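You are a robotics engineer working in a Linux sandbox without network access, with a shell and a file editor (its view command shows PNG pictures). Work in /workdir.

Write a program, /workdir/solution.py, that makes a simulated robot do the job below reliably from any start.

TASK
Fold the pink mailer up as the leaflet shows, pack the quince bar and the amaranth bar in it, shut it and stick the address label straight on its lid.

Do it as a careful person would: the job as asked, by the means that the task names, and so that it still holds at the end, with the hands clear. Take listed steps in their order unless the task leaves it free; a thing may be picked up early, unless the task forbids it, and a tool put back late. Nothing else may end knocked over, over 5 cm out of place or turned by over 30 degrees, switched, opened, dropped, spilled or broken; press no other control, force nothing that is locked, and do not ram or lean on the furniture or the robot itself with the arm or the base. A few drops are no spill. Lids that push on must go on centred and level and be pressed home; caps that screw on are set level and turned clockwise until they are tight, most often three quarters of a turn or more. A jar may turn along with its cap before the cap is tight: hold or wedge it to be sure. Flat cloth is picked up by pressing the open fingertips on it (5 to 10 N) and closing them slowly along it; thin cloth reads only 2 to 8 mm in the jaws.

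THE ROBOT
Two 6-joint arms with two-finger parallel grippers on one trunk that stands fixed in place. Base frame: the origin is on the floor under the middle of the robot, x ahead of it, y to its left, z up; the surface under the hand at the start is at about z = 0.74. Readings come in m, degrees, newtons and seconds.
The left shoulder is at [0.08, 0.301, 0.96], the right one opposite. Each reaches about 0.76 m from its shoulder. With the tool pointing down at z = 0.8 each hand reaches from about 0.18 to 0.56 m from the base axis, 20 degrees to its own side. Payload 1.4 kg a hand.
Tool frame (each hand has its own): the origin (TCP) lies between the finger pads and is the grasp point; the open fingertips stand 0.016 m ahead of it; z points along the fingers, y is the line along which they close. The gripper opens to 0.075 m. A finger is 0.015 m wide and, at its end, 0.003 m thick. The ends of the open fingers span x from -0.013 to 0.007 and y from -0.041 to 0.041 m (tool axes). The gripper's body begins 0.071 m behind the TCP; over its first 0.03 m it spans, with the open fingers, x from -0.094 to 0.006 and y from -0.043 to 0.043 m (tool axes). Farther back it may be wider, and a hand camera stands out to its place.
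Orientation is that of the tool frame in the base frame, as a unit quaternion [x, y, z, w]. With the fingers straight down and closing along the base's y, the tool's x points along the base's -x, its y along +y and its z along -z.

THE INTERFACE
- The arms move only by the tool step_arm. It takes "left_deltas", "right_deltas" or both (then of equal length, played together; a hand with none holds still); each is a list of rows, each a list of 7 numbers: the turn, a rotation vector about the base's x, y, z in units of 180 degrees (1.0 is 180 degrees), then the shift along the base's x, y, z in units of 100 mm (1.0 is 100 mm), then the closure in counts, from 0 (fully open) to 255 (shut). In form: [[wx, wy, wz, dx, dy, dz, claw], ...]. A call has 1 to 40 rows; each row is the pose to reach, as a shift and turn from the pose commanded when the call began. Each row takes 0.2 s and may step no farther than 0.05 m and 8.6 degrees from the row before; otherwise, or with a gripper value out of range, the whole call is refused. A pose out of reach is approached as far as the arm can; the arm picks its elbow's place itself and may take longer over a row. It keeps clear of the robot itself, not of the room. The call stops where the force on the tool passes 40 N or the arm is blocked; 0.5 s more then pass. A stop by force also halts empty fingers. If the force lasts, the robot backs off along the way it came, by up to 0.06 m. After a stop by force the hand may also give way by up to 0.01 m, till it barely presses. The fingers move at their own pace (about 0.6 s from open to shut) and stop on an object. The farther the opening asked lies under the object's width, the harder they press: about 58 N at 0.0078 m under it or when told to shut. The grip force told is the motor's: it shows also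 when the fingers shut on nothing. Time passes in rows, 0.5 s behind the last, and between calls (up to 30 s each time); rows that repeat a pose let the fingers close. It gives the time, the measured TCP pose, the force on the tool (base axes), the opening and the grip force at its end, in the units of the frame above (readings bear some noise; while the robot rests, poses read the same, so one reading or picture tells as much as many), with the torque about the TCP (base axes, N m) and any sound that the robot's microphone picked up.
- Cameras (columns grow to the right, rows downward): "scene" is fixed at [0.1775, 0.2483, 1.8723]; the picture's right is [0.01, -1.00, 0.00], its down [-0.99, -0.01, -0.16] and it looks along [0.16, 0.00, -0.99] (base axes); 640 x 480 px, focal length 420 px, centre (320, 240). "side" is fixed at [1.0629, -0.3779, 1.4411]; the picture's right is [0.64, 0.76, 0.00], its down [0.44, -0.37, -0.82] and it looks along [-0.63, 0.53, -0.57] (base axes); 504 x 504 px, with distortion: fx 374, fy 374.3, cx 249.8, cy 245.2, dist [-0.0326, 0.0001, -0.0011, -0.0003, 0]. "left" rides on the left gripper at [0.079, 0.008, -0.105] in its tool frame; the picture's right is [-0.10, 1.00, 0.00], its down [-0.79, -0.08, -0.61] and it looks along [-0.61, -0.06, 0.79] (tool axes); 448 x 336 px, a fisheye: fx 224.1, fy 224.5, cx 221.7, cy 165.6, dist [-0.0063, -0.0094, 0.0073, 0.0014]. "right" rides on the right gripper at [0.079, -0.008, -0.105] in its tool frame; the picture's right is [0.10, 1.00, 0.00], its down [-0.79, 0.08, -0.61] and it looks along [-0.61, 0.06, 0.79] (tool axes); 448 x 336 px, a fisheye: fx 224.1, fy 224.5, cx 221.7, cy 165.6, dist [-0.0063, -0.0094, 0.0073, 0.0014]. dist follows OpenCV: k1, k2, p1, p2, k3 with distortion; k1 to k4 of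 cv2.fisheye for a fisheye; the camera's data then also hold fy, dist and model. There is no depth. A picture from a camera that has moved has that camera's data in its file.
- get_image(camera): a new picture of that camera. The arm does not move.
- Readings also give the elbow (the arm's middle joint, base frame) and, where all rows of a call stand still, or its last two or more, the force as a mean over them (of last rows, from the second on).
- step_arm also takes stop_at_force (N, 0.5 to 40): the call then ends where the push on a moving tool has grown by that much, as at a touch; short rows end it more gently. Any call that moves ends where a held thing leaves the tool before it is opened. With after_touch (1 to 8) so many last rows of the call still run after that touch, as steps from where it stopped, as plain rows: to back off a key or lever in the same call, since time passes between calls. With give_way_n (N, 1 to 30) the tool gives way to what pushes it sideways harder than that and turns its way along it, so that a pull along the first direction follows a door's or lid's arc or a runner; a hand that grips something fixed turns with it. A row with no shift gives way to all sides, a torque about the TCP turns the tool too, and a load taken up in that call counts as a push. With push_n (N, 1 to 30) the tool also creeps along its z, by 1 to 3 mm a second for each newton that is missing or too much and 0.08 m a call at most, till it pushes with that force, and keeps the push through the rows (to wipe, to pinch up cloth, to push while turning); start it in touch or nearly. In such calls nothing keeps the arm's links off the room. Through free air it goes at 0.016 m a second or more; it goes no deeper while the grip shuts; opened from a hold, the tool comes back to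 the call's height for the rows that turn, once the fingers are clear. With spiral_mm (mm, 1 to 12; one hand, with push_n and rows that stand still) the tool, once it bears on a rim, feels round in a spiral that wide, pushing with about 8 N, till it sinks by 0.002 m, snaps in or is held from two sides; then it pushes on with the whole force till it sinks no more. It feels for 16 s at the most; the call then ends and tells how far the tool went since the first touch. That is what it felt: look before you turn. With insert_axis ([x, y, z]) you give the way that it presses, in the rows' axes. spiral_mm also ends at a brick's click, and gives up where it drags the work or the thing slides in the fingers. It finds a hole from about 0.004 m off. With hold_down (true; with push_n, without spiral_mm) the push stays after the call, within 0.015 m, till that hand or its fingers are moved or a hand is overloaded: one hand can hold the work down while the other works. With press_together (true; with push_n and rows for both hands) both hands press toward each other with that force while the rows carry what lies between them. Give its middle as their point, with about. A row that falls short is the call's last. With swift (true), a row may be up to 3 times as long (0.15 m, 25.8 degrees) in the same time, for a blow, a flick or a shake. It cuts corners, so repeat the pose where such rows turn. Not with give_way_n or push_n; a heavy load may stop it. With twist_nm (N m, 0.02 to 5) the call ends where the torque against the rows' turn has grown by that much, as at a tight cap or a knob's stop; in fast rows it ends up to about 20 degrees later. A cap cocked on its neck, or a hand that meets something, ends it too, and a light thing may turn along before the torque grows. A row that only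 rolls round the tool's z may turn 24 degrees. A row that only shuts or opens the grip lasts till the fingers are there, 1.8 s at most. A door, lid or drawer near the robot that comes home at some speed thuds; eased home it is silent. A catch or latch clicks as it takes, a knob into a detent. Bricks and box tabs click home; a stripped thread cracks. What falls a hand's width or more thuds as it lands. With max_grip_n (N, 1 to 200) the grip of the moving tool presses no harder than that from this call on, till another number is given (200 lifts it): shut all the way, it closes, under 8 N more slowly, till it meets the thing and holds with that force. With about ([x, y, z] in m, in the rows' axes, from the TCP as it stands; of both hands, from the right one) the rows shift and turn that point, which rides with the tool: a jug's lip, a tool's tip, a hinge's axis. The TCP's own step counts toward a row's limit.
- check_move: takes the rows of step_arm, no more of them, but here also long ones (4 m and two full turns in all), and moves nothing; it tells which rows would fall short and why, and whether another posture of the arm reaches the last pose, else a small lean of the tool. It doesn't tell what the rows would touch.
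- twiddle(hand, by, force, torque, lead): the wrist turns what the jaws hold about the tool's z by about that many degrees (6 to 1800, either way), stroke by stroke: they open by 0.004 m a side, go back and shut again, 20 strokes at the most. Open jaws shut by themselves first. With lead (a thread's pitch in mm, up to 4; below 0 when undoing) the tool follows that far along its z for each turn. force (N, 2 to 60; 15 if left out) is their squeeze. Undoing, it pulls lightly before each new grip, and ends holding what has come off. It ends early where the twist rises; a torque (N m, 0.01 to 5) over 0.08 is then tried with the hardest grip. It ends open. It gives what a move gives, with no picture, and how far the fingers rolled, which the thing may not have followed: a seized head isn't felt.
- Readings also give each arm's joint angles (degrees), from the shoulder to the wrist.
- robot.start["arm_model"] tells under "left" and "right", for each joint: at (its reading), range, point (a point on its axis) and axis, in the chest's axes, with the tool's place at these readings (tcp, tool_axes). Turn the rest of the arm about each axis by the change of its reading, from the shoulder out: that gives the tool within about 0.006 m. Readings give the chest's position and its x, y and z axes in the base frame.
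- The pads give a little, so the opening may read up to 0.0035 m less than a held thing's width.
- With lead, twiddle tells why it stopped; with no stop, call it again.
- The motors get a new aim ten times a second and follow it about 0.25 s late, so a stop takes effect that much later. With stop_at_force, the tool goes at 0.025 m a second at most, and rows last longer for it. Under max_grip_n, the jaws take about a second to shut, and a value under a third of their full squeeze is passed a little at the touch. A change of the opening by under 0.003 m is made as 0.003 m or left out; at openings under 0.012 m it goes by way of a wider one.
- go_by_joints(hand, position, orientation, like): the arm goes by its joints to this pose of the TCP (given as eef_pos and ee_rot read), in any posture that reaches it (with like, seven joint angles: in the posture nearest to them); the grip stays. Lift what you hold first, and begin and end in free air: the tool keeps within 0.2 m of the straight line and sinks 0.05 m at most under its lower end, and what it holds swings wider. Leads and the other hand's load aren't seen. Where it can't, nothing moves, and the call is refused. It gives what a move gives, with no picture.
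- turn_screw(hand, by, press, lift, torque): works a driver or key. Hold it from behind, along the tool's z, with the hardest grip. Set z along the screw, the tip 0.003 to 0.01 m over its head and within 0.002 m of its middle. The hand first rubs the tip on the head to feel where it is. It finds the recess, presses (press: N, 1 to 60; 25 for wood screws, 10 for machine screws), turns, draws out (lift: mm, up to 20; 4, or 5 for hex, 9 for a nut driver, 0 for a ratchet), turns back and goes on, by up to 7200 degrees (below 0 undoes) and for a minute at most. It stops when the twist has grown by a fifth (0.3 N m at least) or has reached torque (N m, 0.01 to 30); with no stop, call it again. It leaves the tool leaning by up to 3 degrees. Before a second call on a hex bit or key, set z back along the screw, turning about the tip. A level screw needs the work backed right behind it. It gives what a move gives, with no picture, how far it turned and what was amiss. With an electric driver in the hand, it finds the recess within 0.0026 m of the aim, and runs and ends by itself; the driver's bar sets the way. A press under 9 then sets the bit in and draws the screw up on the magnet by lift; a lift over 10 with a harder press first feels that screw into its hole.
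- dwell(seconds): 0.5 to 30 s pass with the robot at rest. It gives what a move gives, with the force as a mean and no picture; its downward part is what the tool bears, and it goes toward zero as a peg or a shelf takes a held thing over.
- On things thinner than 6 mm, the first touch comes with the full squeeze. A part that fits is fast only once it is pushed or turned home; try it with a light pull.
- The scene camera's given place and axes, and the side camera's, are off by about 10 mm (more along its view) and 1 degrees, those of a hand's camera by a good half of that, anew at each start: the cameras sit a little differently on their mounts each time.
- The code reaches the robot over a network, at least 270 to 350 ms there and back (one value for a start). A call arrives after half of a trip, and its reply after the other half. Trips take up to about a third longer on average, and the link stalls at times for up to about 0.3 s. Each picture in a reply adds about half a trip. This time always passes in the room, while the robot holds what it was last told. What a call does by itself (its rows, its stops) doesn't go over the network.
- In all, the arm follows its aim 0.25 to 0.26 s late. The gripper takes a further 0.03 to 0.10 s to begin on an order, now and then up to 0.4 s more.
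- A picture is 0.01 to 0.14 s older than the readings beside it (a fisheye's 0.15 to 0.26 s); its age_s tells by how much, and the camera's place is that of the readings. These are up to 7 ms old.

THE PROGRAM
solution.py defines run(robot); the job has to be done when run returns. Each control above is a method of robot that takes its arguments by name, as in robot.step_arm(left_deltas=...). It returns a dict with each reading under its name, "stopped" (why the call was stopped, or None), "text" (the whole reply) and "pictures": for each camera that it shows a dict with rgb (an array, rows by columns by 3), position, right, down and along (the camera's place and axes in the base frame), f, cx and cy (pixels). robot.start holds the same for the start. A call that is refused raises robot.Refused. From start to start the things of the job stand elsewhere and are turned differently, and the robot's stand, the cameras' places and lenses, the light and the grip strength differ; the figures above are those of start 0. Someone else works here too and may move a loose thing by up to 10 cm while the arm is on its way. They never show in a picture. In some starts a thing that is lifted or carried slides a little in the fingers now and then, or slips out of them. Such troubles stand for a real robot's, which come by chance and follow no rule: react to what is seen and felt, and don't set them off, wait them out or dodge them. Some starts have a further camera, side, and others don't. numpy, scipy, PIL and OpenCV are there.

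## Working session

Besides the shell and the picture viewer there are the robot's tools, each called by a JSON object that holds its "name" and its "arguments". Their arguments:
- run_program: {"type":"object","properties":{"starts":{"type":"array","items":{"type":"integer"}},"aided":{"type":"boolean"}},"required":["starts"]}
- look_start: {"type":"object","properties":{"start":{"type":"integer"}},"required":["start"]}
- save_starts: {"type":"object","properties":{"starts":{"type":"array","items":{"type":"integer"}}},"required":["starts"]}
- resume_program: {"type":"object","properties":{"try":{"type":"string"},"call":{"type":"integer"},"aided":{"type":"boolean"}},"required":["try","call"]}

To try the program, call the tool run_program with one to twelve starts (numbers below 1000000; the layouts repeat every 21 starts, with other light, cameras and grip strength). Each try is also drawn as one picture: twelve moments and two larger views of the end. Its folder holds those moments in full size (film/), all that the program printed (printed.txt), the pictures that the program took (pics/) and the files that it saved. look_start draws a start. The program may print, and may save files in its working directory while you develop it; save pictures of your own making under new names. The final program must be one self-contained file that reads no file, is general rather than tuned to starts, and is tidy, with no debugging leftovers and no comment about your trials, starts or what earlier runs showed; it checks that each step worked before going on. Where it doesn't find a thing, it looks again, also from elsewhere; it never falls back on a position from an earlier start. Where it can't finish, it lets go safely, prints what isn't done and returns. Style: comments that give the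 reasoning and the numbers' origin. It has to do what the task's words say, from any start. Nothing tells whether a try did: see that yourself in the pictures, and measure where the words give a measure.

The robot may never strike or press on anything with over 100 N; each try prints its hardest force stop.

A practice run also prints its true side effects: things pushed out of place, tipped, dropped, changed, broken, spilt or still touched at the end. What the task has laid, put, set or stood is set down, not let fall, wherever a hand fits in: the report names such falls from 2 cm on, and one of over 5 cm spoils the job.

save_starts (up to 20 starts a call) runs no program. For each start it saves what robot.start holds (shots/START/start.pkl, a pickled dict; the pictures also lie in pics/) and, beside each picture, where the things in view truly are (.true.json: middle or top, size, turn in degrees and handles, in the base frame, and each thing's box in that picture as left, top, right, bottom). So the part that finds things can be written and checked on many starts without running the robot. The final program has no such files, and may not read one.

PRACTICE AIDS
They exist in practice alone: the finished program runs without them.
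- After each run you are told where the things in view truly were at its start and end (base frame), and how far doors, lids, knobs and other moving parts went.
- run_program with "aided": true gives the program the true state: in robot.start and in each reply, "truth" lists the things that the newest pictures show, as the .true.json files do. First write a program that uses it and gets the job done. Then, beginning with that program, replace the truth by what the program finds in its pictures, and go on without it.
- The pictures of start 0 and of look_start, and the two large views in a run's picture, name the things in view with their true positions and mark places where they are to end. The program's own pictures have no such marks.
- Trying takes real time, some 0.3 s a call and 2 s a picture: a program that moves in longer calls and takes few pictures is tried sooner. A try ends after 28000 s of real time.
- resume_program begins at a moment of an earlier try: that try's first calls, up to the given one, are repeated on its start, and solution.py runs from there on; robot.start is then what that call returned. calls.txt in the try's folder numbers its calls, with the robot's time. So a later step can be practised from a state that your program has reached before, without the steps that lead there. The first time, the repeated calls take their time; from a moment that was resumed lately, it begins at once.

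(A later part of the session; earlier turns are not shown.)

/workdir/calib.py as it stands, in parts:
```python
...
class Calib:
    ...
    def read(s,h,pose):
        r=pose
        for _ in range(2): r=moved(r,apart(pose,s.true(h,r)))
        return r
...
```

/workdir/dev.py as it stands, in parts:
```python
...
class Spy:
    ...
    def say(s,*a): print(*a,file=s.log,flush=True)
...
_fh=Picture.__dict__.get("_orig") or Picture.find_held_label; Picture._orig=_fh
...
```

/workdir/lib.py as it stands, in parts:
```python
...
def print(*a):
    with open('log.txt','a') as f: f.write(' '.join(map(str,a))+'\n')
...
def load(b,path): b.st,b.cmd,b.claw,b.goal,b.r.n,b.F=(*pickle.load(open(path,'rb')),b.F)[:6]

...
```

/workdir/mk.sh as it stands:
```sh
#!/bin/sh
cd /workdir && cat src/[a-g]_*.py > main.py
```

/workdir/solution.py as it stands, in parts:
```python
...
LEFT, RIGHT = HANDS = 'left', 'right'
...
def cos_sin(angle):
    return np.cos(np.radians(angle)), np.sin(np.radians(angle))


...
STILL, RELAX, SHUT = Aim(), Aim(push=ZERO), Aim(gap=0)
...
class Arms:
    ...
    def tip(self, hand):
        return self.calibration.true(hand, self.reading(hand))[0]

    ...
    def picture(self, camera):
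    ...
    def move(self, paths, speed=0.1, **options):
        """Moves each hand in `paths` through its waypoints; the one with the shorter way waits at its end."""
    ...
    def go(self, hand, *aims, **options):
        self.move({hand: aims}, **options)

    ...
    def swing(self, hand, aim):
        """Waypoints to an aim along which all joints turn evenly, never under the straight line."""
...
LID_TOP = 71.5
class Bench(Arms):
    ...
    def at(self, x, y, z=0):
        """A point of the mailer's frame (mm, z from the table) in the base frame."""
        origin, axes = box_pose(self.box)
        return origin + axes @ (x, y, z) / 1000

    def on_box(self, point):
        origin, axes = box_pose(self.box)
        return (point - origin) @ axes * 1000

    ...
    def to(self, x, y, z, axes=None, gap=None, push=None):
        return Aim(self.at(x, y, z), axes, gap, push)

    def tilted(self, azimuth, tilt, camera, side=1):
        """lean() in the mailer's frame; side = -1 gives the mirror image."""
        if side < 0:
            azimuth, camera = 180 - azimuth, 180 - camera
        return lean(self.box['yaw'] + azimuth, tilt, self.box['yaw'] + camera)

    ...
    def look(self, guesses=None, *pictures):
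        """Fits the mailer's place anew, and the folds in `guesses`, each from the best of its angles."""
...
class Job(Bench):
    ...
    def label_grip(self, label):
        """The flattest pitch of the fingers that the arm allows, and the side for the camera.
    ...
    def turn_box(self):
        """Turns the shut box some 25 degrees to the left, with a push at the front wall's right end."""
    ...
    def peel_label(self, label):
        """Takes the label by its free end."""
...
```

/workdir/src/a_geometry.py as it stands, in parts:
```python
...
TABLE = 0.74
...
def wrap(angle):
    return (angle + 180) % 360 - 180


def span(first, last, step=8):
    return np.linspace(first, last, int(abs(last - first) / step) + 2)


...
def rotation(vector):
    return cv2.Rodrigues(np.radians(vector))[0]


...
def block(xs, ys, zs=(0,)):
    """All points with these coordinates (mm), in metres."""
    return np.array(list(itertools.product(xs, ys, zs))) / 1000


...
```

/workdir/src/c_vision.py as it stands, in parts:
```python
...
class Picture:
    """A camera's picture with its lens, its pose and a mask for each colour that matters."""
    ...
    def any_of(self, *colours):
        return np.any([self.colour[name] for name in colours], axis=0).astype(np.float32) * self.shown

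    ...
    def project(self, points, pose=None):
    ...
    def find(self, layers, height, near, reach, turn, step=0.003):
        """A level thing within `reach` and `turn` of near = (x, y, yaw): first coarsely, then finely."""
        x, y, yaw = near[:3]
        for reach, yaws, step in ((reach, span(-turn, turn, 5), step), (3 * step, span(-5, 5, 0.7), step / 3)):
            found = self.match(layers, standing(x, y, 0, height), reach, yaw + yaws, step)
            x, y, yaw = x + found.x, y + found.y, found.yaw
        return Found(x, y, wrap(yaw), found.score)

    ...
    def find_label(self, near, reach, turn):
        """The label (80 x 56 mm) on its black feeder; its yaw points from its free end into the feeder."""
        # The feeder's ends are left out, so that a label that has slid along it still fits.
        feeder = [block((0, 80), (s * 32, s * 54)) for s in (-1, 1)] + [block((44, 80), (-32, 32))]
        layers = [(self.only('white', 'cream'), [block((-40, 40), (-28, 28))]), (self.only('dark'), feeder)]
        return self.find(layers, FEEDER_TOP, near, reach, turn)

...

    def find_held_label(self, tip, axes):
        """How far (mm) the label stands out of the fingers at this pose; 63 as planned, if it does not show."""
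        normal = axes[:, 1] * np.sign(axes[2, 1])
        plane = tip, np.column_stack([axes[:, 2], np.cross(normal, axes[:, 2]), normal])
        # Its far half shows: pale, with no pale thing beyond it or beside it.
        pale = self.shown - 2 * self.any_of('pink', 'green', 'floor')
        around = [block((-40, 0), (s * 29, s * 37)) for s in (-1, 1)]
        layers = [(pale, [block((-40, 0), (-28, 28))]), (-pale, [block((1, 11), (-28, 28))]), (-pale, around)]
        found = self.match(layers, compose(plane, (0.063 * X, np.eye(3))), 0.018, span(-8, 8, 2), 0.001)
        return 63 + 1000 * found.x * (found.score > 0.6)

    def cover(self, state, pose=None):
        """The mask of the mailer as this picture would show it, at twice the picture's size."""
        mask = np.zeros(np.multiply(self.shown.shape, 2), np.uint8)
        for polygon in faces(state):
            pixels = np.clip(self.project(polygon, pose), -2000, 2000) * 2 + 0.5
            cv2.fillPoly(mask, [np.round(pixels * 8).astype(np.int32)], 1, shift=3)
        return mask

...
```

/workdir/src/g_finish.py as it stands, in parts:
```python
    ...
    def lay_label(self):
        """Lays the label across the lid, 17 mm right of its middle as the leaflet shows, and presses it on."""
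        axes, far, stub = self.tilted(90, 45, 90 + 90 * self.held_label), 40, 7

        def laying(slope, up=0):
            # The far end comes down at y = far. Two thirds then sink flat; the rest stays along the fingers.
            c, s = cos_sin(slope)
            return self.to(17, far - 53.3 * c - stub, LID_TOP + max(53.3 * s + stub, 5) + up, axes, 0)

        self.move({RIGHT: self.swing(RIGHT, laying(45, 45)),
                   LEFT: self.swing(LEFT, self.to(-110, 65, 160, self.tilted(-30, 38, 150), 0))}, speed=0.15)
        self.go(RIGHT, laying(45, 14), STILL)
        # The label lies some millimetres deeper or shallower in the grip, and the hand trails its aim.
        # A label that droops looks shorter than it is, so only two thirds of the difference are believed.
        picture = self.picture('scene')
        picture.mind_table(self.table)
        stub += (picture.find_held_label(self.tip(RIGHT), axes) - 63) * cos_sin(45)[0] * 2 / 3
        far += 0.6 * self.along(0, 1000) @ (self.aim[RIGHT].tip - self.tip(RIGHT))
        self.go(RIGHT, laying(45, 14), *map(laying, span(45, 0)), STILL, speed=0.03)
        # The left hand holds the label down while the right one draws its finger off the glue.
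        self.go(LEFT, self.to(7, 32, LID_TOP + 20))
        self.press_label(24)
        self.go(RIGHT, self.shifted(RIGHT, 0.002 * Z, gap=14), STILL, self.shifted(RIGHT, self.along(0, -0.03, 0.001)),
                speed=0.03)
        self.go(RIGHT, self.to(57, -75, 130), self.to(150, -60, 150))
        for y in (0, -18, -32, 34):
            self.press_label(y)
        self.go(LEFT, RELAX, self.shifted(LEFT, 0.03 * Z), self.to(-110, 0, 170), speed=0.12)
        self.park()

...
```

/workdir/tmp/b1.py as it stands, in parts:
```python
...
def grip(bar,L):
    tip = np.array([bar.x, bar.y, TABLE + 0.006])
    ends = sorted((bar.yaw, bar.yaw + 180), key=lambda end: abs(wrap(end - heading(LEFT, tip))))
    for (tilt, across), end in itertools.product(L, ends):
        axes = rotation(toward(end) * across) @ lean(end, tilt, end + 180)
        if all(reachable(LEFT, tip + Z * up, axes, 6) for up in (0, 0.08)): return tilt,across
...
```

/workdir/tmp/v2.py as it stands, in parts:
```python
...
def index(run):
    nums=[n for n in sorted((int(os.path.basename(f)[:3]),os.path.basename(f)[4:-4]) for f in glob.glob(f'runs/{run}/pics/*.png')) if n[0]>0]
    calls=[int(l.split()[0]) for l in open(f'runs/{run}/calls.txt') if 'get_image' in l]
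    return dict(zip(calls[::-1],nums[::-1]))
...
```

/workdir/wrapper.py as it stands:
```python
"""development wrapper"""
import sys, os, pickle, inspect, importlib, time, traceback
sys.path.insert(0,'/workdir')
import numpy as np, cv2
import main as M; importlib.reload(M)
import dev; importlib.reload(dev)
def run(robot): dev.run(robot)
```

```bash
cd /workdir; cat dev.py; cat exp.py | head -80
```

```text
"""logging around main.py: dev.log, pictures, job states for resume"""
import copy, sys, os, pickle, inspect, time, traceback, json, glob
import numpy as np, cv2, main as M
from main import *
CFG=json.load(open('/workdir/cfg.json'))
NAMES={'front wall':'front','back wall':'back','lid':'lid','tuck flap':'tuck'}
for h in HANDS: NAMES.update({f'{h} outer wall':f'{h} outer',f'{h} wall top':f'{h} top',f'{h} inner wall':f'{h} inner',f'{h} front ear':f'{h} front ear',f'{h} back ear':f'{h} back ear',f'{h} lid wing':f'{h} wing'})
SHORT=lambda n: ''.join(w[0] for w in n.split()).upper() if ' ' in n else n
def where():
    return [(f.function,f.lineno) for f in inspect.stack(0) if f.filename.endswith('main.py') and f.function not in ('move','go','picture','wait','attempt','run','<lambda>','<listcomp>','<genexpr>')]
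class Spy:
    def __init__(s,r):
        s.r=r; s.Refused=r.Refused; s.start=r.start; s.n=CFG.get('call',0); s.log=open('dev.log','w'); s.T={}; s.shown={}; s.t=r.start['time']; s.take(r.start); s.job=None
    def say(s,*a): print(*a,file=s.log,flush=True)
    def take(s,d):
        s.t=d.get('time',s.t)
        for t in d.get('truth') or []:
            n=t['name']
            if n=='pink mailer': s.T['box']=(round(t['centre'][0]*1000),round(t['centre'][1]*1000),round(t['yaw']))+((f"tilt{t['tilt']}",) if t.get('tilt') else ())
            elif n[12:] in NAMES: s.T[NAMES[n[12:]]]=round(t['now'])
            elif n in BARS or n=='address label': s.T[n.split()[0] if n in BARS else 'label']=tuple(round(c*1000) for c in t['centre'])+(round(t['yaw']),)+((f"tilt{t['tilt']}",) if t.get('tilt') else ())
    def changes(s):
        out=[]
        for k,v in s.T.items():
            o=s.shown.get(k)
            big=o is None or (abs(v-o)>2 if not isinstance(v,tuple) else len(v)!=len(o) or any(abs(a-b)>1 if not isinstance(a,str) else a!=b for a,b in zip(v,o)))
            if big:
                if not(o is None and v==0): out.append(f'{SHORT(k)}={v}'.replace(' ',''))
                s.shown[k]=v
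        return ' '.join(out)
    def __getattr__(s,name):
        def call(**kw):
            w=where(); tag='<'.join(f'{a}:{b}' if i==0 else a for i,(a,b) in enumerate(w[:2]))
            try: d=getattr(s.r,name)(**kw)
            except s.Refused as e: s.say('REFUSED',tag,e); raise
            s.n+=1; s.take(d); x=[]
            if name=='step_arm':
                for h in HANDS:
                    if h+'_deltas' in kw:
                        j=s.job; old=j.reply; j.reply=d; p=j.tip(h); j.reply=old
                        x.append(h[0].upper()+str(np.round(j.on_box(p) if j.box else p*1000).astype(int).tolist()).replace(' ','')+f"w{d[h+'_width']*1000:.0f}f{np.linalg.norm(d[h+'_wrist_force']):.0f}")
            elif name=='get_image': x.append(kw['camera'])
            if d.get('stopped'): x.append('STOP '+str(d['stopped']))
            if d.get('heard'): x.append('HEARD '+str(d['heard']))
            if 'out of reach' in d['text']: x.append('REACH')
            s.say(s.n,f'{s.t:.0f}s',tag,*x,s.changes())
            if name=='get_image' and CFG.get('keep',True): s.last=d['pictures'][kw['camera']]
            return d
        return call
_fh=Picture.__dict__.get("_orig") or Picture.find_held_label; Picture._orig=_fh
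def fh(p,*a):
    r=_fh(p,*a); SPY[0].say('   held',round(r)); return r
Picture.find_held_label=fh; SPY=[None]
_mf=Picture.__dict__.get("_mf") or Picture.misfit; Picture._mf=_mf
def mf(p,*a):
    r=_mf(p,*a)
    if sys._getframe(1).f_code.co_name=='lift_side_flap': SPY[0].say('   misfit',round(float(r),3))
    return r
Picture.misfit=mf
class Dev(Job):
    def look(s,guesses=None,*k):
        super().look(guesses,*k); P=None; r=s.robot; T=r.T
        if CFG.get('off') and k: s.box.update(zip('xy',s.at(*CFG['off'])))
        r.say('   look',{SHORT(k):round(v*1000) if k in 'xy' else round(v) for k,v in s.box.items() if k in PLACE or k in (guesses or {})},'true',T.get('box'),{SHORT(k):T.get(k) for k in guesses or {}}); return P
    def calibrate(s,n):
        super().calibrate(n); r=s.robot
        r.say('   calibrated',[round(float(s.box[k]*m),1) for k,m in zip(PLACE,(1000,1000,1))],'true',r.T.get('box'),'views',len(s.calibration.views))
    def search(s,what,*a):
        f=super().search(what,*a); s.robot.say('   found',what,np.round(np.multiply(f,(1000,1000,1,100))).tolist()); return f
    def see_bar(s,name,pic,near=(0.45,0.25),reach=0.45):
        f=super().see_bar(name,pic,near,reach)
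        if reach<0.4: s.robot.say('   sees',reach,np.round(np.multiply(f,(1000,1000,1,100))).tolist())
        if reach==0.04 and CFG.get('blind')==s.robot.n: return near
        return f
    def feel_table(s,*a):
        r=super().feel_table(*a); s.robot.say('   level',a[0],round(r,1)); return r
    def back_off(s):
        s.robot.say('   BACK OFF'); super().back_off()
    def attempt(s,name,step,tries=6):
        r=s.robot
        if s.skip and not name.startswith(s.skip): return True
        if s.until: return False
        s.skip=None
        st={k:v for k,v in s.__dict__.items() if k not in ('robot','reply','skip','until')}
        st['calibration']=copy.copy(s.calibration)
        if not name.startswith(('find','set the','bring')): st['calibration'].views=[]
        pickle.dump(st,open(f'state_{r.n}.pkl','wb')); r.say(f'== {name} (call {r.n})'); t=time.process_time()
        def logged():
            try: step()
            except Trouble as e: r.say('   TROUBLE',e,where()[:1],traceback.extract_tb(e.__traceback__)[-1].lineno); raise
        ok=super().attempt(name,logged,CFG.get('tries',tries))
        s.until=bool(CFG.get('until')) and name.startswith(CFG['until'])
        return ok
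def run(robot):
    spy=Spy(robot); SPY[0]=spy
    def make(r):
        j=Dev(spy); spy.job=j; j.skip=CFG.get('step'); j.until=False
        if CFG.get('try'):
            j.__dict__.update(pickle.load(open(f"/workdir/runs/{CFG['try']}/state_{CFG['call']}.pkl",'rb')))
        j.box.update(CFG.get('box',{})); return j
    M.Job=make
    try:
        if CFG.get('exp'):
            import importlib, exp; importlib.reload(exp); getattr(exp,CFG['exp'])(make(spy))
        else: M.run(spy)
    except Exception: spy.say(traceback.format_exc()); raise
    finally: M.Job=Job
import numpy as np, cv2
from main import *
def prep(j):
    j.find_label(); label=j.label; self=j
    for _ in range(4):
        pitch, camera_side = self.label_grip(label)
        view = self.label_aim(label, pitch, camera_side, 0, 52, 55 * Z - 22 * toward(label.yaw))
        aside = view._replace(tip=view.tip - 0.035 * view.axes[:, 0])
        self.go(RIGHT, *self.swing(RIGHT, aside if self.reachable(RIGHT, *aside[:2], 2) else view), STILL, speed=0.2)
        seen = self.picture(RIGHT).find_label(label, 0.13, 30)
        settled = np.hypot(seen.x - label.x, seen.y - label.y) < 0.015 and abs(wrap(seen.yaw - label.yaw)) < 5
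        label = seen
        if settled: break
    j.robot.say('label',np.round(np.multiply(label,(1000,1000,1,100)),1),'pitch',pitch,camera_side)
    return label,pitch,camera_side
def show(j,label,pitch,tag,pics):
    t,ax=j.calibration.true(RIGHT,j.reading(RIGHT)); into=toward(label.yaw); w=j.width(RIGHT)
    up=into*cos_sin(pitch)[1]+Z*cos_sin(pitch)[0]
    f=lambda p:(round((p-np.array([label.x,label.y,0]))@into*1000+40,1),round((p[2]-FEEDER_TOP)*1000,1))
    p=j.robot.get_image(camera='right')['pictures']['right']; pics.append(p['rgb'])
    j.robot.say('   ',tag,'lower tip',f(t-w/2000*up),'upper',f(t+w/2000*up),'w',round(w,1),j.robot.T.get('label'))
def one(j):
    label,pitch,side=prep(j); pics=[]; self=j
    aim=lambda rise,gap,shift=ZERO: j.label_aim(label,pitch,side,rise,gap,shift)
    wide, behind, under = self.label_gap(pitch), -22 * toward(label.yaw), (12 * cos_sin(pitch)[1] - 14) * Z
    self.go(RIGHT, aim(0, wide, behind + 45 * Z), aim(0, wide, behind + under), speed=0.12); show(j,label,pitch,'behind',pics)
    self.go(RIGHT, aim(0, wide, under), STILL, speed=0.04); show(j,label,pitch,'under',pics)
    R=pitch/3.2
    for r,g in [(0,wide),(R/3,wide),(2*R/3,wide),(R,wide),(R,wide*.75),(R,wide*.5),(R,wide*.25),(R,0)]:
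        self.go(RIGHT,aim(r,g),STILL,speed=0.015); show(j,label,pitch,f'{r:.0f} {g:.0f}',pics)
    pics=[p[40:300,60:400] for p in pics]
    cv2.imwrite('/workdir/tmp/x.png',np.vstack([np.hstack(pics[:5]),np.hstack(pics[5:10])])[...,::-1])
def rowto(j,hand,aim):
    tip,axes=j.command(hand,aim._replace(push=ZERO)); t0,a0=j.sent[hand]
    return [*(rotation_vector(axes@a0.T)/180).tolist(),*(((tip-axes@TIP)-(t0-a0@TIP))*10).tolist(),100]
def two(j):
    label=Found(0.316,-0.317,-14.7,1); pitch,side=65,-1; R=pitch/3.2
    aim=lambda rise,gap,shift=ZERO: j.label_aim(label,pitch,side,rise,gap,shift)
    j.go(RIGHT,*j.swing(RIGHT,aim(R,0,-0*X+60*Z)),speed=0.2)
    for dx in (10,5,0,-5,-10,-20):
        for p in (65,70):
            a=j.label_aim(label,p,side,p/3.2,0,dx*X)
            r=j.robot.r.check_move(right_deltas=[rowto(j,RIGHT,a)]); j.robot.say('   ',p,dx,r['text'][:300].replace('\n',' '))
    j.go(RIGHT,aim(R,0,20*X+10*Z),STILL,speed=0.05)
    for dx in (10,5,0,-5):
        a=aim(R,0,dx*X+10*Z)
        try: j.go(RIGHT,a,STILL,STILL,speed=0.02)
        except Trouble as e: j.robot.say('    trouble',e)
        j.robot.say('   ',dx,np.round(apart(j.reading(RIGHT),j.sent[RIGHT]),1),np.round(j.reply['right_joint angles'],1),np.round(joints(RIGHT,*j.sent[RIGHT]),1),np.round(j.reply['right_wrist_force'],1),j.reply['text'][:120].replace('\n',' '))
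import json
def three(j):
    c=json.load(open('/workdir/cfg.json')); j.find_label(); j.SH=c['sh'][0]*toward(j.label.yaw)+c['sh'][1]*Z
    j.robot.say('   grip',j.label_grip(j.label))
    j.attempt('stick',j.stick_label,1)
```

```bash
cd /workdir; cat >> exp.py <<'E'
def lab(j):
    l=j.robot.T['label']; b=j.robot.T['box']; c,s=cos_sin(b[2]); d=np.subtract(l[:2],b[:2])
    return [round(d@(c,s)),round(d@(-s,c)),l[2]-740,l[3]-b[2],*l[4:]]
def four(j):
    self=j; j.look({}); j.find_label()
    if self.label_grip(self.label)[1] > 0 and self.box['yaw'] < -66: self.turn_box()
    self.peel_label(self.label)
    axes, far, stub = self.tilted(90, 45, 90 + 90 * self.held_label), 40, 7
    def laying(slope, up=0, dy=0):
        c, s = cos_sin(slope)
        return self.to(17, far + dy - 53.3 * c - stub, LID_TOP + max(53.3 * s + stub, 5) + up, axes, 0)
    self.move({RIGHT: self.swing(RIGHT, laying(45, 45)),
               LEFT: self.swing(LEFT, self.to(-110, 65, 160, self.tilted(-30, 38, 150), 0))}, speed=0.15)
    pics=[]
    for st in ((45,14,0),(45,0,0),(35,0,0),(25,0,0),(25,0,-10),(25,0,10),(25,0,0),(15,0,0),(15,0,-10),(15,0,10),(15,0,0),(0,0,0),(0,0,-10),(0,0,10),(0,0,0)):
        self.go(RIGHT,laying(*st),STILL,speed=0.03)
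        p=j.picture('scene'); u,v=np.round(p.project(j.at(17,0,75)[None])[0]).astype(int)
        im=j.robot.last['rgb'][v-35:v+35,u-35:u+35]; im=cv2.resize(im,None,fx=4,fy=4,interpolation=cv2.INTER_CUBIC); cv2.putText(im,str(st),(3,15),0,0.5,(255,255,0),1); pics.append(im)
        j.robot.say('   ##',st,'tip',np.round(j.on_box(j.tip(RIGHT))),'label',lab(j),'box',j.robot.T['box'])
    cv2.imwrite('/workdir/tmp/x.png',np.vstack([np.hstack(pics[i:i+5]) for i in (0,5,10)])[...,::-1])
E
cp solution.py tmp/solution_123.py; cp wrapper.py solution.py; echo '{"try":"121_start40","call":446,"exp":"four"}' > cfg.json; sed -n 1,163p src/c_vision.py
```

```text
# ------------------------------------------------------------------------------------------ vision

BARS = {'quince bar': (20, 'red', 'cream'), 'amaranth bar': (18, 'tan', 'blue')}    # height, ends, band
FEEDER_TOP = TABLE + 0.075
Found = namedtuple('Found', 'x y yaw score')


class Picture:
    """A camera's picture with its lens, its pose and a mask for each colour that matters."""

    def __init__(self, data):
        self.lens = data
        axes = np.column_stack([data['right'], data['down'], data['along']])
        self.pose = self.told = np.array(data['position'], float), Rotation.from_matrix(axes).as_matrix()
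        self.aslant = axes[2, 2] > -0.85                    # over 32 degrees: standing and flat walls look alike
        self.reading = self.basis = self.mount = None       # a hand camera's link to its arm
        self.rgb = cv2.GaussianBlur(data['rgb'].astype(np.float32), (0, 0), 0.7)
        # The table is the white balance: its green is scaled to one fixed colour in every picture.
        red, blue, _ = self.chroma()
        table = (red < -0.03) & (blue < -0.03)
        if table.sum() > 3000:
            self.rgb *= np.float32([72, 97, 72]) / np.median(self.rgb[table], axis=0)
        red, blue, light = self.chroma()
        green = (red < -0.03) & (blue < -0.015)
        self.colour = {
            'green': green,
            'pink': (red > 0.045) & (red < 0.24) & (blue > -0.03) & (light > 170),
            'floor': (red > 0.1) & (blue < -0.035),
            'red': (red > 0.17) & (blue < -0.035),
            'tan': (red > 0.01) & (red < 0.16) & (blue < -0.085),
            'blue': (red < -0.02) & (blue > 0.012),
            'cream': (abs(red - 0.025) < 0.05) & (abs(blue + 0.045) < 0.045) & (light > 330),
            'white': (abs(red - 0.005) < 0.04) & (abs(blue + 0.02) < 0.04) & (light > 380),
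            'dark': ~green & (abs(red) < 0.05) & (light < 300)}
        # The black gripper fills a hand camera's picture from row 130 down, and tells nothing.
        self.shown = np.ones(green.shape, np.float32)
        if data.get('model') == 'fisheye':
            self.shown[130:] = ~self.colour['dark'][130:]

    def chroma(self):
        light = self.rgb.sum(2) + 30
        return (self.rgb[..., 0] - self.rgb[..., 1]) / light, (self.rgb[..., 2] - self.rgb[..., 1]) / light, light

    def any_of(self, *colours):
        return np.any([self.colour[name] for name in colours], axis=0).astype(np.float32) * self.shown

    def only(self, *colours):
        """Evidence for a thing of these colours: 1 where they show, -1 where anything else does."""
        return 2 * self.any_of(*colours) - self.shown

    def project(self, points, pose=None):
        place, axes = pose or self.pose
        x, y, z = np.moveaxis((points - place) @ axes, -1, 0)
        if self.lens.get('model') == 'fisheye':
            radius = np.hypot(x, y) + 1e-12
            angle = np.arctan2(radius, z)
            scale = angle * np.polyval([*self.lens['dist'][::-1], 1], np.minimum(angle, 1.4) ** 2) / radius
        else:
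            scale = 1 / np.maximum(z, 1e-3)
        return np.stack([self.lens['f'] * x * scale + self.lens['cx'],
                         self.lens.get('fy', self.lens['f']) * y * scale + self.lens['cy']], -1)

    def on_plane(self, image, plane, cells, step):
        """The image as it lies on the plane z = 0 of a pose, `cells` steps to each side of its origin."""
        line = np.arange(-cells, cells + 1) * step
        points = plane[0] + line[None, :, None] * plane[1][:, 0] + line[:, None, None] * plane[1][:, 1]
        pixels = self.project(points).astype(np.float32)
        return cv2.remap(image, pixels[..., 0], pixels[..., 1], cv2.INTER_LINEAR)

    def match(self, layers, plane, reach, yaws, step):
        """Slides and turns a thing over a plane to where it covers the most evidence.

        Each layer is an evidence image and the polygons of the thing that should cover it. Gives the
        shift and turn in the plane, and the mean evidence there.
        """
        eye = compose(inverse(plane), self.pose)[0]

        def shadow(points, yaw):
            points = points @ rotation(Z * yaw).T
            return (eye + (points - eye) * (eye[2] / np.maximum(eye[2] - points[:, 2:], 0.02)))[:, :2] / step

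        corners = np.concatenate([polygon for _, polygons in layers for polygon in polygons])
        half = int(max(abs(shadow(corners, yaw)).max() for yaw in yaws)) + 2
        slack = round(reach / step)
        views = [self.on_plane(image, plane, half + slack, step) for image, _ in layers]
        best = Found(0, 0, 0, -np.inf)
        for yaw in yaws:
            means = []
            for view, (_, polygons) in zip(views, layers):
                mask = np.zeros((2 * half + 1,) * 2, np.uint8)
                for polygon in polygons:
                    outline = np.round((shadow(polygon, yaw) + half) * 8).astype(np.int32)
                    cv2.fillPoly(mask, [outline if len(outline) > 8 else cv2.convexHull(outline)], 1, shift=3)
                means.append(cv2.matchTemplate(view, np.float32(mask / mask.sum()), cv2.TM_CCORR))
            # The worst layer counts most, so that a wide patch of one colour does not pass for the thing.
            _, score, _, (column, row) = cv2.minMaxLoc(0.6 * np.mean(means, 0) + 0.4 * np.min(means, 0))
            if score > best.score:
                best = Found((column - slack) * step, (row - slack) * step, yaw, score)
        return best

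    def find(self, layers, height, near, reach, turn, step=0.003):
        """A level thing within `reach` and `turn` of near = (x, y, yaw): first coarsely, then finely."""
        x, y, yaw = near[:3]
        for reach, yaws, step in ((reach, span(-turn, turn, 5), step), (3 * step, span(-5, 5, 0.7), step / 3)):
            found = self.match(layers, standing(x, y, 0, height), reach, yaw + yaws, step)
            x, y, yaw = x + found.x, y + found.y, found.yaw
        return Found(x, y, wrap(yaw), found.score)

    def find_table(self):
        """The table's corners in mm: the rectangle round the wide green patches, which leaves out its legs."""
        view = np.uint8(self.on_plane(self.any_of('green'), standing(0.5, 0, 0), 200, 0.004) > 0.5)
        view = cv2.morphologyEx(view, cv2.MORPH_OPEN, np.ones((15, 15), np.uint8))
        if not view.any():
            raise Trouble('the table is not in view')
        return np.float32(cv2.boxPoints(cv2.minAreaRect(cv2.findNonZero(view))) * 4 + (-300, -800))

    def tabletop(self, corners):
        """The mask of the table with these corners."""
        rim = np.concatenate([np.linspace(a, b, 40) for a, b in zip(corners, np.roll(corners, -1, 0))]) / 1000
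        pixels = self.project(np.c_[rim, np.full(len(rim), TABLE)])
        return cv2.fillPoly(np.zeros(self.shown.shape, np.uint8), [np.int32(pixels)], 1) > 0

    def mind_table(self, corners):
        """Card in the shade is as brown as the floor; but in front of the table, no floor can show."""
        red, blue, light = self.chroma()
        self.colour['pink'] |= self.tabletop(corners) & (red > 0.045) & (blue > -0.06) & (light > 110)
        self.colour['floor'] &= ~self.colour['pink']

    def find_mailer(self, state, reach, turn):
        polygons = [polygon - Z * TABLE for polygon in faces({**state, 'x': 0, 'y': 0, 'yaw': 0})]
        evidence = self.any_of('pink') - self.any_of('green', 'floor')
        return self.find([(evidence, polygons)], TABLE, [state[key] for key in PLACE], reach, turn, 0.006)

    def find_bar(self, name, near, reach, floor=0):
        """A bar (85 x 46 mm with a 54 mm paper band) that lies, or stands on edge, `floor` mm over the table."""
        thickness, ends, band = BARS[name]

        def sized(height, half):
            top = 1 - half, half - 1
            body = block((-42.5, 42.5), (-half, half), (-height, 0))
            layers = [(self.shown - 2 * self.any_of('green', 'pink'), [body]),
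                      (self.only(ends), [block((s * 28, s * 42), top) for s in (-1, 1)]),
                      (self.any_of(band) * 1.3 - self.any_of(ends, 'green', 'pink'), [block((-26, 26), top)])]
            return self.find(layers, TABLE + (floor + height) / 1000, (*near[:2], 0), reach, 90)

        # The narrow shape fits into the wide one too, so it counts only where it does clearly better.
        flat = sized(thickness, 23)
        on_edge = flat if flat.score > 0.55 else sized(46, thickness / 2)
        return on_edge if on_edge.score > flat.score + 0.15 else flat

    def find_label(self, near, reach, turn):
        """The label (80 x 56 mm) on its black feeder; its yaw points from its free end into the feeder."""
        # The feeder's ends are left out, so that a label that has slid along it still fits.
        feeder = [block((0, 80), (s * 32, s * 54)) for s in (-1, 1)] + [block((44, 80), (-32, 32))]
        layers = [(self.only('white', 'cream'), [block((-40, 40), (-28, 28))]), (self.only('dark'), feeder)]
        return self.find(layers, FEEDER_TOP, near, reach, turn)

    def find_stuck_label(self, near):
        """The label on the lid, by the pink that shows round it."""
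        around = [block((-40, 40), (s * 31, s * 40)) for s in (-1, 1)]
        layers = [(self.only('white', 'cream'), [block((-40, 40), (-28, 28))]), (self.only('pink'), around)]
        return self.find(layers, TABLE + LID_TOP / 1000, near, 0.04, 45)
```

{"name": "resume_program", "arguments": {"try": "121_start40", "call": 446, "aided": true}}

```text
start 40: the program ran to its end; ended at 1381 s after 41 calls; force stops 0; side effects: dulces label is still touched; picture: runs/124_start40/film.png
truly, at the start (base frame, m): pink mailer middle [0.45, 0.004, 0.741], turned -63.0 degrees; quince bar middle [0.58, 0.257, 0.75], turned 10.0 degrees; pink mailer inside top [0.454, 0.006, 0.743], turned -63.0 degrees; amaranth bar middle [0.54, 0.38, 0.749], turned 137.0 degrees; address label middle [0.419, -0.313, 0.815], turned -117.0 degrees; pink mailer front wall middle [0.374, -0.035, 0.741], turned to 0.0 degrees (shut 90.0, open 0.0); pink mailer right front ear middle [0.425, -0.13, 0.741], turned to -0.0 degrees (shut 90.0, open 0.0); pink mailer left front ear middle [0.326, 0.061, 0.741], turned to -0.0 degrees (shut 90.0, open 0.0); pink mailer right outer wall middle [0.506, -0.104, 0.741], turned to -0.0 degrees (shut 90.0, open 0.0); pink mailer right wall top middle [0.523, -0.138, 0.741], turned to -0.0 degrees (shut 90.0, open 0.0); pink mailer right inner wall middle [0.54, -0.17, 0.741], turned to -0.0 degrees (shut 90.0, open 0.0); pink mailer left outer wall middle [0.394, 0.113, 0.741], turned to -0.0 degrees (shut 90.0, open 0.0); label feeder middle [0.457, -0.333, 0.777], turned -117.0 degrees; pink mailer back wall middle [0.526, 0.044, 0.741], turned to -0.0 degrees (shut 90.0, open 0.0); pink mailer left wall top middle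 [0.377, 0.146, 0.741], turned to -0.0 degrees (shut 90.0, open 0.0); pink mailer right back ear middle [0.574, -0.053, 0.741], turned to 0.0 degrees (shut 90.0, open 0.0)
truly, at the end (base frame, m): pink mailer middle [0.4, 0.065, 0.741], turned -81.0 degrees; quince bar middle [0.397, 0.063, 0.753], turned -81.0 degrees; pink mailer inside top [0.404, 0.066, 0.743], turned -81.0 degrees; amaranth bar middle [0.398, 0.064, 0.772], turned 99.0 degrees; address label middle [0.404, 0.051, 0.821], turned -82.0 degrees; pink mailer lid middle [0.401, 0.066, 0.81], turned to 88.2 degrees (shut 90.0, open 0.0); pink mailer tuck flap middle [0.352, 0.058, 0.781], turned to 91.4 degrees (shut 90.0, open 0.0); pink mailer front wall middle [0.349, 0.057, 0.775], turned to 89.4 degrees (shut 90.0, open 0.0); pink mailer right wall top middle [0.413, -0.019, 0.809], turned to 93.9 degrees (shut 90.0, open 0.0); pink mailer right lid wing middle [0.413, -0.01, 0.785], turned to 91.2 degrees (shut 90.0, open 0.0); pink mailer right front ear middle [0.385, -0.023, 0.774], turned to 89.5 degrees (shut 90.0, open 0.0); pink mailer right inner wall middle [0.413, -0.015, 0.776], turned to 85.5 degrees (shut 90.0, open 0.0); pink mailer right outer wall middle [0.414, -0.022, 0.776], turned to 89.6 degrees (shut 90.0, open 0.0); pink mailer back wall middle [0.451, 0.073, 0.776], turned to 90.9 degrees (shut 90.0, open 0.0); pink mailer right back ear middle [0.441, -0.014, 0.774], turned to 89.5 degrees (shut 90.0, open 0.0); pink mailer left lid wing middle [0.389, 0.141, 0.785], turned to 90.5 degrees (shut 90.0, open 0.0)
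truly, parts that move: pink mailer front wall turns from 90 (shut) to 0 (open) degrees: 0 at the start, -0.5 to 146.5 on the way, 89.4 at the end; pink mailer right front ear turns from 90 (shut) to 0 (open) degrees: -0 at the start, -27.5 to 153.3 on the way, 89.5 at the end; pink mailer left front ear turns from 90 (shut) to 0 (open) degrees: -0 at the start, -27.5 to 163.1 on the way, 89.5 at the end; pink mailer right outer wall turns from 90 (shut) to 0 (open) degrees: -0 at the start, -0.1 to 90.4 on the way, 89.6 at the end; pink mailer right wall top turns from 90 (shut) to 0 (open) degrees: -0 at the start, -0 to 99.2 on the way, 93.9 at the end; pink mailer right inner wall turns from 90 (shut) to 0 (open) degrees: -0 at the start, -0.1 to 110.9 on the way, 85.5 at the end; pink mailer left outer wall turns from 90 (shut) to 0 (open) degrees: -0 at the start, -12.6 to 90.5 on the way, 89.6 at the end; pink mailer back wall turns from 90 (shut) to 0 (open) degrees: -0 at the start, -0.1 to 147.2 on the way, 90.9 at the end
```

```bash
cd /workdir; grep "##\|Trace\|Error" runs/124_start40/dev.log | sed 's/np.float64//g'
```

```text
   ## (45, 14, 0) tip [ 17.  -5. 132.] label [14, 6, 114, -1, 'tilt49'] box (400, 67, -81)
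   ## (45, 0, 0) tip [ 17.  -5. 118.] label [15, 6, 100, -1, 'tilt49'] box (400, 67, -81)
   ## (35, 0, 0) tip [ 17. -11. 110.] label [16, 4, 96, -1, 'tilt39'] box (400, 67, -81)
   ## (25, 0, 0) tip [ 17. -15. 102.] label [14, 2, 92, -1, 'tilt31'] box (400, 67, -81)
   ## (25, 0, -10) tip [ 17. -25. 100.] label [16, -9, 90, 0, 'tilt29'] box (400, 67, -81)
   ## (25, 0, 10) tip [ 17.  -5. 103.] label [14, 10, 93, 0, 'tilt32'] box (400, 67, -81)
   ## (25, 0, 0) tip [ 18. -15. 100.] label [16, 1, 91, 0, 'tilt29'] box (400, 67, -81)
   ## (15, 0, 0) tip [ 17. -19.  94.] label [16, -1, 88, 0, 'tilt24'] box (400, 67, -81)
   ## (15, 0, -10) tip [ 17. -28.  92.] label [17, -10, 87, 0, 'tilt22'] box (400, 67, -81)
   ## (15, 0, 10) tip [18. -9. 93.] label [14, 8, 88, -1, 'tilt23'] box (400, 67, -81)
   ## (15, 0, 0) tip [ 17. -18.  91.] label [15, 1, 86, 0, 'tilt21'] box (400, 67, -81)
   ## (0, 0, 0) tip [ 17. -19.  79.] label [15, 1, 80, 0, 'tilt3'] box (400, 67, -81)
   ## (0, 0, -10) tip [ 17. -29.  79.] label [15, 0, 80, -1, 'tilt1'] box (391, 64, -81)
   ## (0, 0, 10) tip [ 17. -11.  80.] label [15, 1, 81, 0, 'tilt1'] box (406, 69, -81)
   ## (0, 0, 0) tip [ 17. -19.  80.] label [14, 2, 81, -1, 'tilt1'] box (400, 65, -81)
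```

View /workdir/tmp/x.png

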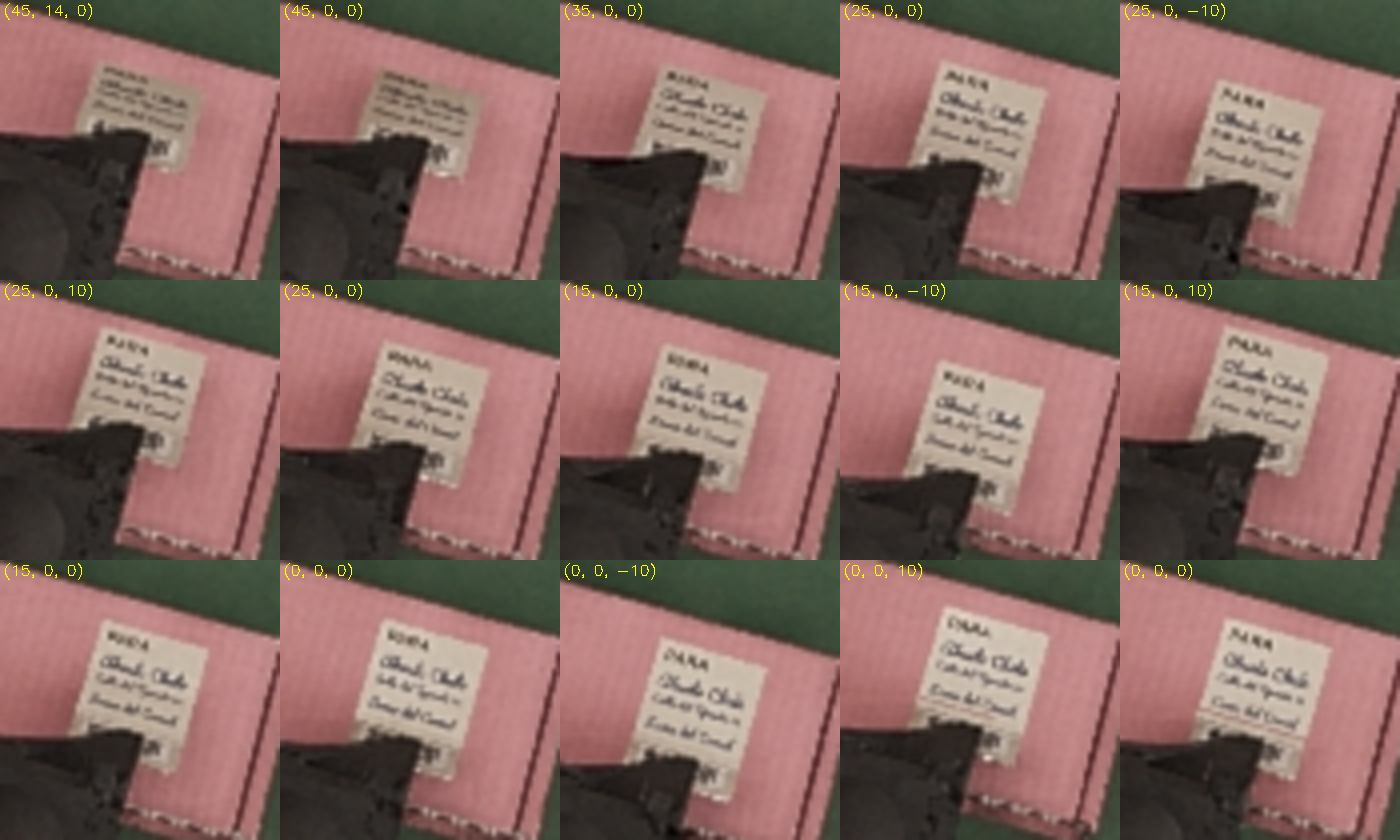

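```bash
cd /workdir; grep -n "def block" -A8 src/*.py | cut -d- -f3- ; grep -n "^X, Y\|^X,\|^Z\b" src/a_geometry.py; cd tmp && python3 - <<'E'
from sub import sub
import re
s=open('/workdir/src/c_vision.py').read()
a=s.index('    def find_held_label'); b=s.index('    def cover(')
s=s[:a]+'''    def find_label_edge(self, near):
        """The far edge of a held label, which rests on the lid and rises from there at some 30 degrees."""
        def rising(*ranges):
            return block(*ranges) @ rotation(30 * Y).T

        # In the hand's shade the label is not white, but still paler than all else; the black hand tells nothing.
        pale = self.shown - 2 * self.any_of('pink', 'green', 'floor') - self.any_of('dark')
        layers = [(pale, [rising((-35, 0), (-28, 28))]), (-pale, [block((0, 9), (-28, 28))]),
                  (-pale, [rising((-35, 0), (s * 28, s * 37)) for s in (-1, 1)])]
        return self.find(layers, TABLE + LID_TOP / 1000, near, 0.03, 25)

'''+s[b:]
open('/workdir/src/c_vision.py','w').write(s)
s=open('/workdir/src/g_finish.py').read()
a=s.index("        axes, far, stub = self.tilted(90, 45"); b=s.index("        # The left hand holds the label down while")
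s=s[:a]+'''        axes, far = self.tilted(90, 45, 90 + 90 * self.held_label), np.array([17, 40])

        def laying(slope, up=0):
            # Two thirds of the label (53 mm) sink flat about its far edge; 10 mm more stay along the fingers.
            c, s = cos_sin(slope)
            return self.to(far[0], far[1] - 53.3 * c - 7, LID_TOP + 53.3 * s + 7 + up, axes, 0)

        self.move({RIGHT: self.swing(RIGHT, laying(45, 45)),
                   LEFT: self.swing(LEFT, self.to(-110, 65, 160, self.tilted(-30, 38, 150), 0))}, speed=0.15)
        self.go(RIGHT, laying(45, 14))
        # The label lies a little differently in each grip. Resting on its edge, where no glue takes, it still slides.
        for _ in range(4):
            self.go(RIGHT, laying(25), STILL, STILL, speed=0.03)
            edge = self.picture('scene').find_label_edge((*self.at(17, 39)[:2], self.box['yaw'] + 90))
            off = self.on_box(np.array([edge.x, edge.y, TABLE]))[:2] - (17, 39)
            askew = wrap(edge.yaw - self.box['yaw'] - 90)
            if edge.score < 0.5 or (abs(off) < (8, 3)).all() and abs(askew) < 4:
                break
            if abs(askew) >= 4:             # turned back about the jaws' line, the edge swings aside by 1 mm a degree
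                axes = rotation(-askew * np.sign(axes[2, 1]) * axes[:, 1]) @ axes
                off[0] += askew
            far = far - off
        self.go(RIGHT, *map(laying, span(25, 0)), STILL, speed=0.03)
'''+s[b:]
open('/workdir/src/g_finish.py','w').write(s)
s=open('/workdir/dev.py').read()
a=s.index('_fh=Picture'); b=s.index('_mf=Picture')
s=s[:a]+'''_fh=Picture.__dict__.get("_orig") or Picture.find_label_edge; Picture._orig=_fh
def fh(p,*a):
    r=_fh(p,*a); j=SPY[0].job; T=SPY[0].T; l=T['label']; b=T['box']; c,s=cos_sin(b[2]); d=np.subtract(l[:2],b[:2])
    SPY[0].say('   held',np.round(j.on_box(np.array([r.x,r.y,TABLE]))[:2]).tolist(),round(float(wrap(r.yaw-j.box['yaw']-90)),1),round(r.score,2),'true mid',[round(d@(c,s)),round(d@(-s,c)),l[2]-740,l[3]-b[2],*l[4:]]); return r
Picture.find_label_edge=fh; SPY=[None]
'''+s[b:]
open('/workdir/dev.py','w').write(s)
E
cd /workdir; cat >> exp.py <<'E'
def five(j):
    # pretends a label that lies askew and shallow in the grip: the hand is told a wrong frame
    c=json.load(open('/workdir/cfg.json')); j.look({}); j.find_label()
    if j.label_grip(j.label)[1] > 0 and j.box['yaw'] < -66: j.turn_box()
    j.peel_label(j.label)
    old=j.tilted; n=[0]
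    def tilted(*a):
        ax=old(*a); n[0]+=1
        return rotation(c['turn']*np.sign(ax[2,1])*ax[:,1])@ax if n[0]==1 else ax
    j.tilted=tilted
    j.lay_label(); j.picture('scene'); j.robot.say('   ## end',lab(j))
E
./mk.sh; echo '{"try":"121_start40","call":446,"exp":"five","turn":12}' > cfg.json; python3 -c "import main; print(main.Y)"
```

```text
src/a_geometry.py:87:def block(xs, ys, zs=(0,)):
    """All points with these coordinates (mm), in metres."""
    return np.array(list(itertools.product(xs, ys, zs))) / 1000


def least_squares(residuals, x, scale, rounds):
    """Gauss-Newton in which residuals beyond `scale` count less and less; gives x and its information."""
    for _ in range(rounds):
        r = residuals(x)
21:X, Y, Z = np.eye(3)
[0. 1. 0.]
```

{"name": "resume_program", "arguments": {"try": "121_start40", "call": 446, "aided": true}}

```text
start 40: the program crashed; ended at 1351 s after 14 calls; force stops 0; side effects: dulces label is still touched; picture: runs/125_start40/film.png
truly, at the start (base frame, m): pink mailer middle [0.45, 0.004, 0.741], turned -63.0 degrees; quince bar middle [0.58, 0.257, 0.75], turned 10.0 degrees; pink mailer inside top [0.454, 0.006, 0.743], turned -63.0 degrees; amaranth bar middle [0.54, 0.38, 0.749], turned 137.0 degrees; address label middle [0.419, -0.313, 0.815], turned -117.0 degrees; pink mailer front wall middle [0.374, -0.035, 0.741], turned to 0.0 degrees (shut 90.0, open 0.0); pink mailer right front ear middle [0.425, -0.13, 0.741], turned to -0.0 degrees (shut 90.0, open 0.0); pink mailer left front ear middle [0.326, 0.061, 0.741], turned to -0.0 degrees (shut 90.0, open 0.0); pink mailer right outer wall middle [0.506, -0.104, 0.741], turned to -0.0 degrees (shut 90.0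, open 0.0); pink mailer right wall top middle [0.523, -0.138, 0.741], turned to -0.0 degrees (shut 90.0, open 0.0); pink mailer right inner wall middle [0.54, -0.17, 0.741], turned to -0.0 degrees (shut 90.0, open 0.0); pink mailer left outer wall middle [0.394, 0.113, 0.741], turned to -0.0 degrees (shut 90.0, open 0.0); label feeder middle [0.457, -0.333, 0.777], turned -117.0 degrees; pink mailer back wall middle [0.526, 0.044, 0.741], turned to -0.0 degrees (shut 90.0, open 0.0); pink mailer left wall top middle [0.377, 0.146, 0.741], turned to -0.0 degrees (shut 90.0, open 0.0); pink mailer right back ear middle [0.574, -0.053, 0.741], turned to 0.0 degrees (shut 90.0, open 0.0)
truly, at the end (base frame, m): pink mailer middle [0.4, 0.067, 0.741], turned -81.0 degrees; address label middle [0.404, 0.054, 0.834], turned -73.0 degrees; pink mailer lid middle [0.4, 0.067, 0.808], turned to 91.1 degrees (shut 90.0, open 0.0); pink mailer tuck flap middle [0.351, 0.059, 0.775], turned to 88.5 degrees (shut 90.0, open 0.0); pink mailer front wall middle [0.348, 0.058, 0.775], turned to 89.3 degrees (shut 90.0, open 0.0); pink mailer right wall top middle [0.413, -0.017, 0.809], turned to 93.9 degrees (shut 90.0, open 0.0); pink mailer right lid wing middle [0.414, -0.009, 0.783], turned to 91.2 degrees (shut 90.0, open 0.0); pink mailer right front ear middle [0.384, -0.022, 0.774], turned to 89.5 degrees (shut 90.0, open 0.0); pink mailer right inner wall middle [0.413, -0.014, 0.776], turned to 85.5 degrees (shut 90.0, open 0.0); pink mailer right outer wall middle [0.414, -0.021, 0.776], turned to 89.6 degrees (shut 90.0, open 0.0); pink mailer back wall middle [0.45, 0.075, 0.776], turned to 91.1 degrees (shut 90.0, open 0.0); pink mailer left wall top middle [0.386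, 0.151, 0.809], turned to 92.1 degrees (shut 90.0, open 0.0); pink mailer left lid wing middle [0.389, 0.143, 0.783], turned to 90.5 degrees (shut 90.0, open 0.0); pink mailer left inner wall middle [0.387, 0.147, 0.776], turned to 87.3 degrees (shut 90.0, open 0.0); pink mailer left outer wall middle [0.386, 0.154, 0.776], turned to 89.6 degrees (shut 90.0, open 0.0); label feeder middle [0.457, -0.333, 0.777], turned -117.0 degrees
truly, parts that move: pink mailer front wall turns from 90 (shut) to 0 (open) degrees: 0 at the start, 0 to 89.3 on the way, 89.3 at the end; pink mailer right front ear turns from 90 (shut) to 0 (open) degrees: -0 at the start, -0 to 89.5 on the way, 89.5 at the end; pink mailer left front ear turns from 90 (shut) to 0 (open) degrees: -0 at the start, -0 to -0 on the way, -0 at the end; pink mailer right outer wall turns from 90 (shut) to 0 (open) degrees: -0 at the start, -0 to 89.6 on the way, 89.6 at the end; pink mailer right wall top turns from 90 (shut) to 0 (open) degrees: -0 at the start, -0 to 93.9 on the way, 93.9 at the end; pink mailer right inner wall turns from 90 (shut) to 0 (open) degrees: -0 at the start, -0 to 85.5 on the way, 85.5 at the end; pink mailer left outer wall turns from 90 (shut) to 0 (open) degrees: -0 at the start, -0 to 89.6 on the way, 89.6 at the end; pink mailer back wall turns from 90 (shut) to 0 (open) degrees: -0 at the start, -0 to 91.1 on the way, 91.1 at the end
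Traceback (most recent call last):
  File "solution.py", line 7, in run
    def run(robot): dev.run(robot)
                    ~~~~~~~^^^^^^^
  File "/workdir/dev.py", line 105, in run
    import importlib, exp; importlib.reload(exp); getattr(exp,CFG['exp'])(make(spy))
                                                  ~~~~~~~~~~~~~~~~~~~~~~~^^^^^^^^^^^
  File "/workdir/exp.py", line 85, in five
    j.lay_label(); j.picture('scene'); j.robot.say('   ## end',lab(j))
    ~~~~~~~~~~~^^
  File "/workdir/main.py", line 1895, in lay_label
    edge = self.picture('scene').find_label_edge((*self.at(17, 39)[:2], self.box['yaw'] + 90))
  File "/workdir/dev.py", line 52, in fh
    r=_fh(p,*a); j=SPY[0].job; T=SPY[0].T; l=T['label']; b=T['box']; c,s=cos_sin(b[2]); d=np.subtract(l[:2],b[:2])
                                                           ~^^^^^^^
KeyError: 'box'
```

```bash
cd /workdir; grep "held\|##\|Trace\|Error\|TROUB" runs/125_start40/dev.log | sed 's/np.float64//g'; grep "== stick" runs/121_start3[15]/dev.log
```

```text
Traceback (most recent call last):
KeyError: 'box'
runs/121_start31/dev.log:== stick the label on (call 411)
runs/121_start35/dev.log:== stick the label on (call 443)
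```

```bash
cd /workdir; sed -i "s/l=T\['label'\]; b=T\['box'\];/l=T.get('label',(0,0,0,0)); b=T.get('box',(round(j.box['x']*1000),round(j.box['y']*1000),round(j.box['yaw'])));/" dev.py; sed -i "s/l=j.robot.T\['label'\]; b=j.robot.T\['box'\];/l=j.robot.T['label']; b=j.robot.T.get('box',(round(j.box['x']*1000),round(j.box['y']*1000),round(j.box['yaw'])));/" exp.py; grep -n "T.get('label'" dev.py | cut -c1-80
```

```text
52:    r=_fh(p,*a); j=SPY[0].job; T=SPY[0].T; l=T.get('label',(0,0,0,0)); b=T.ge
```

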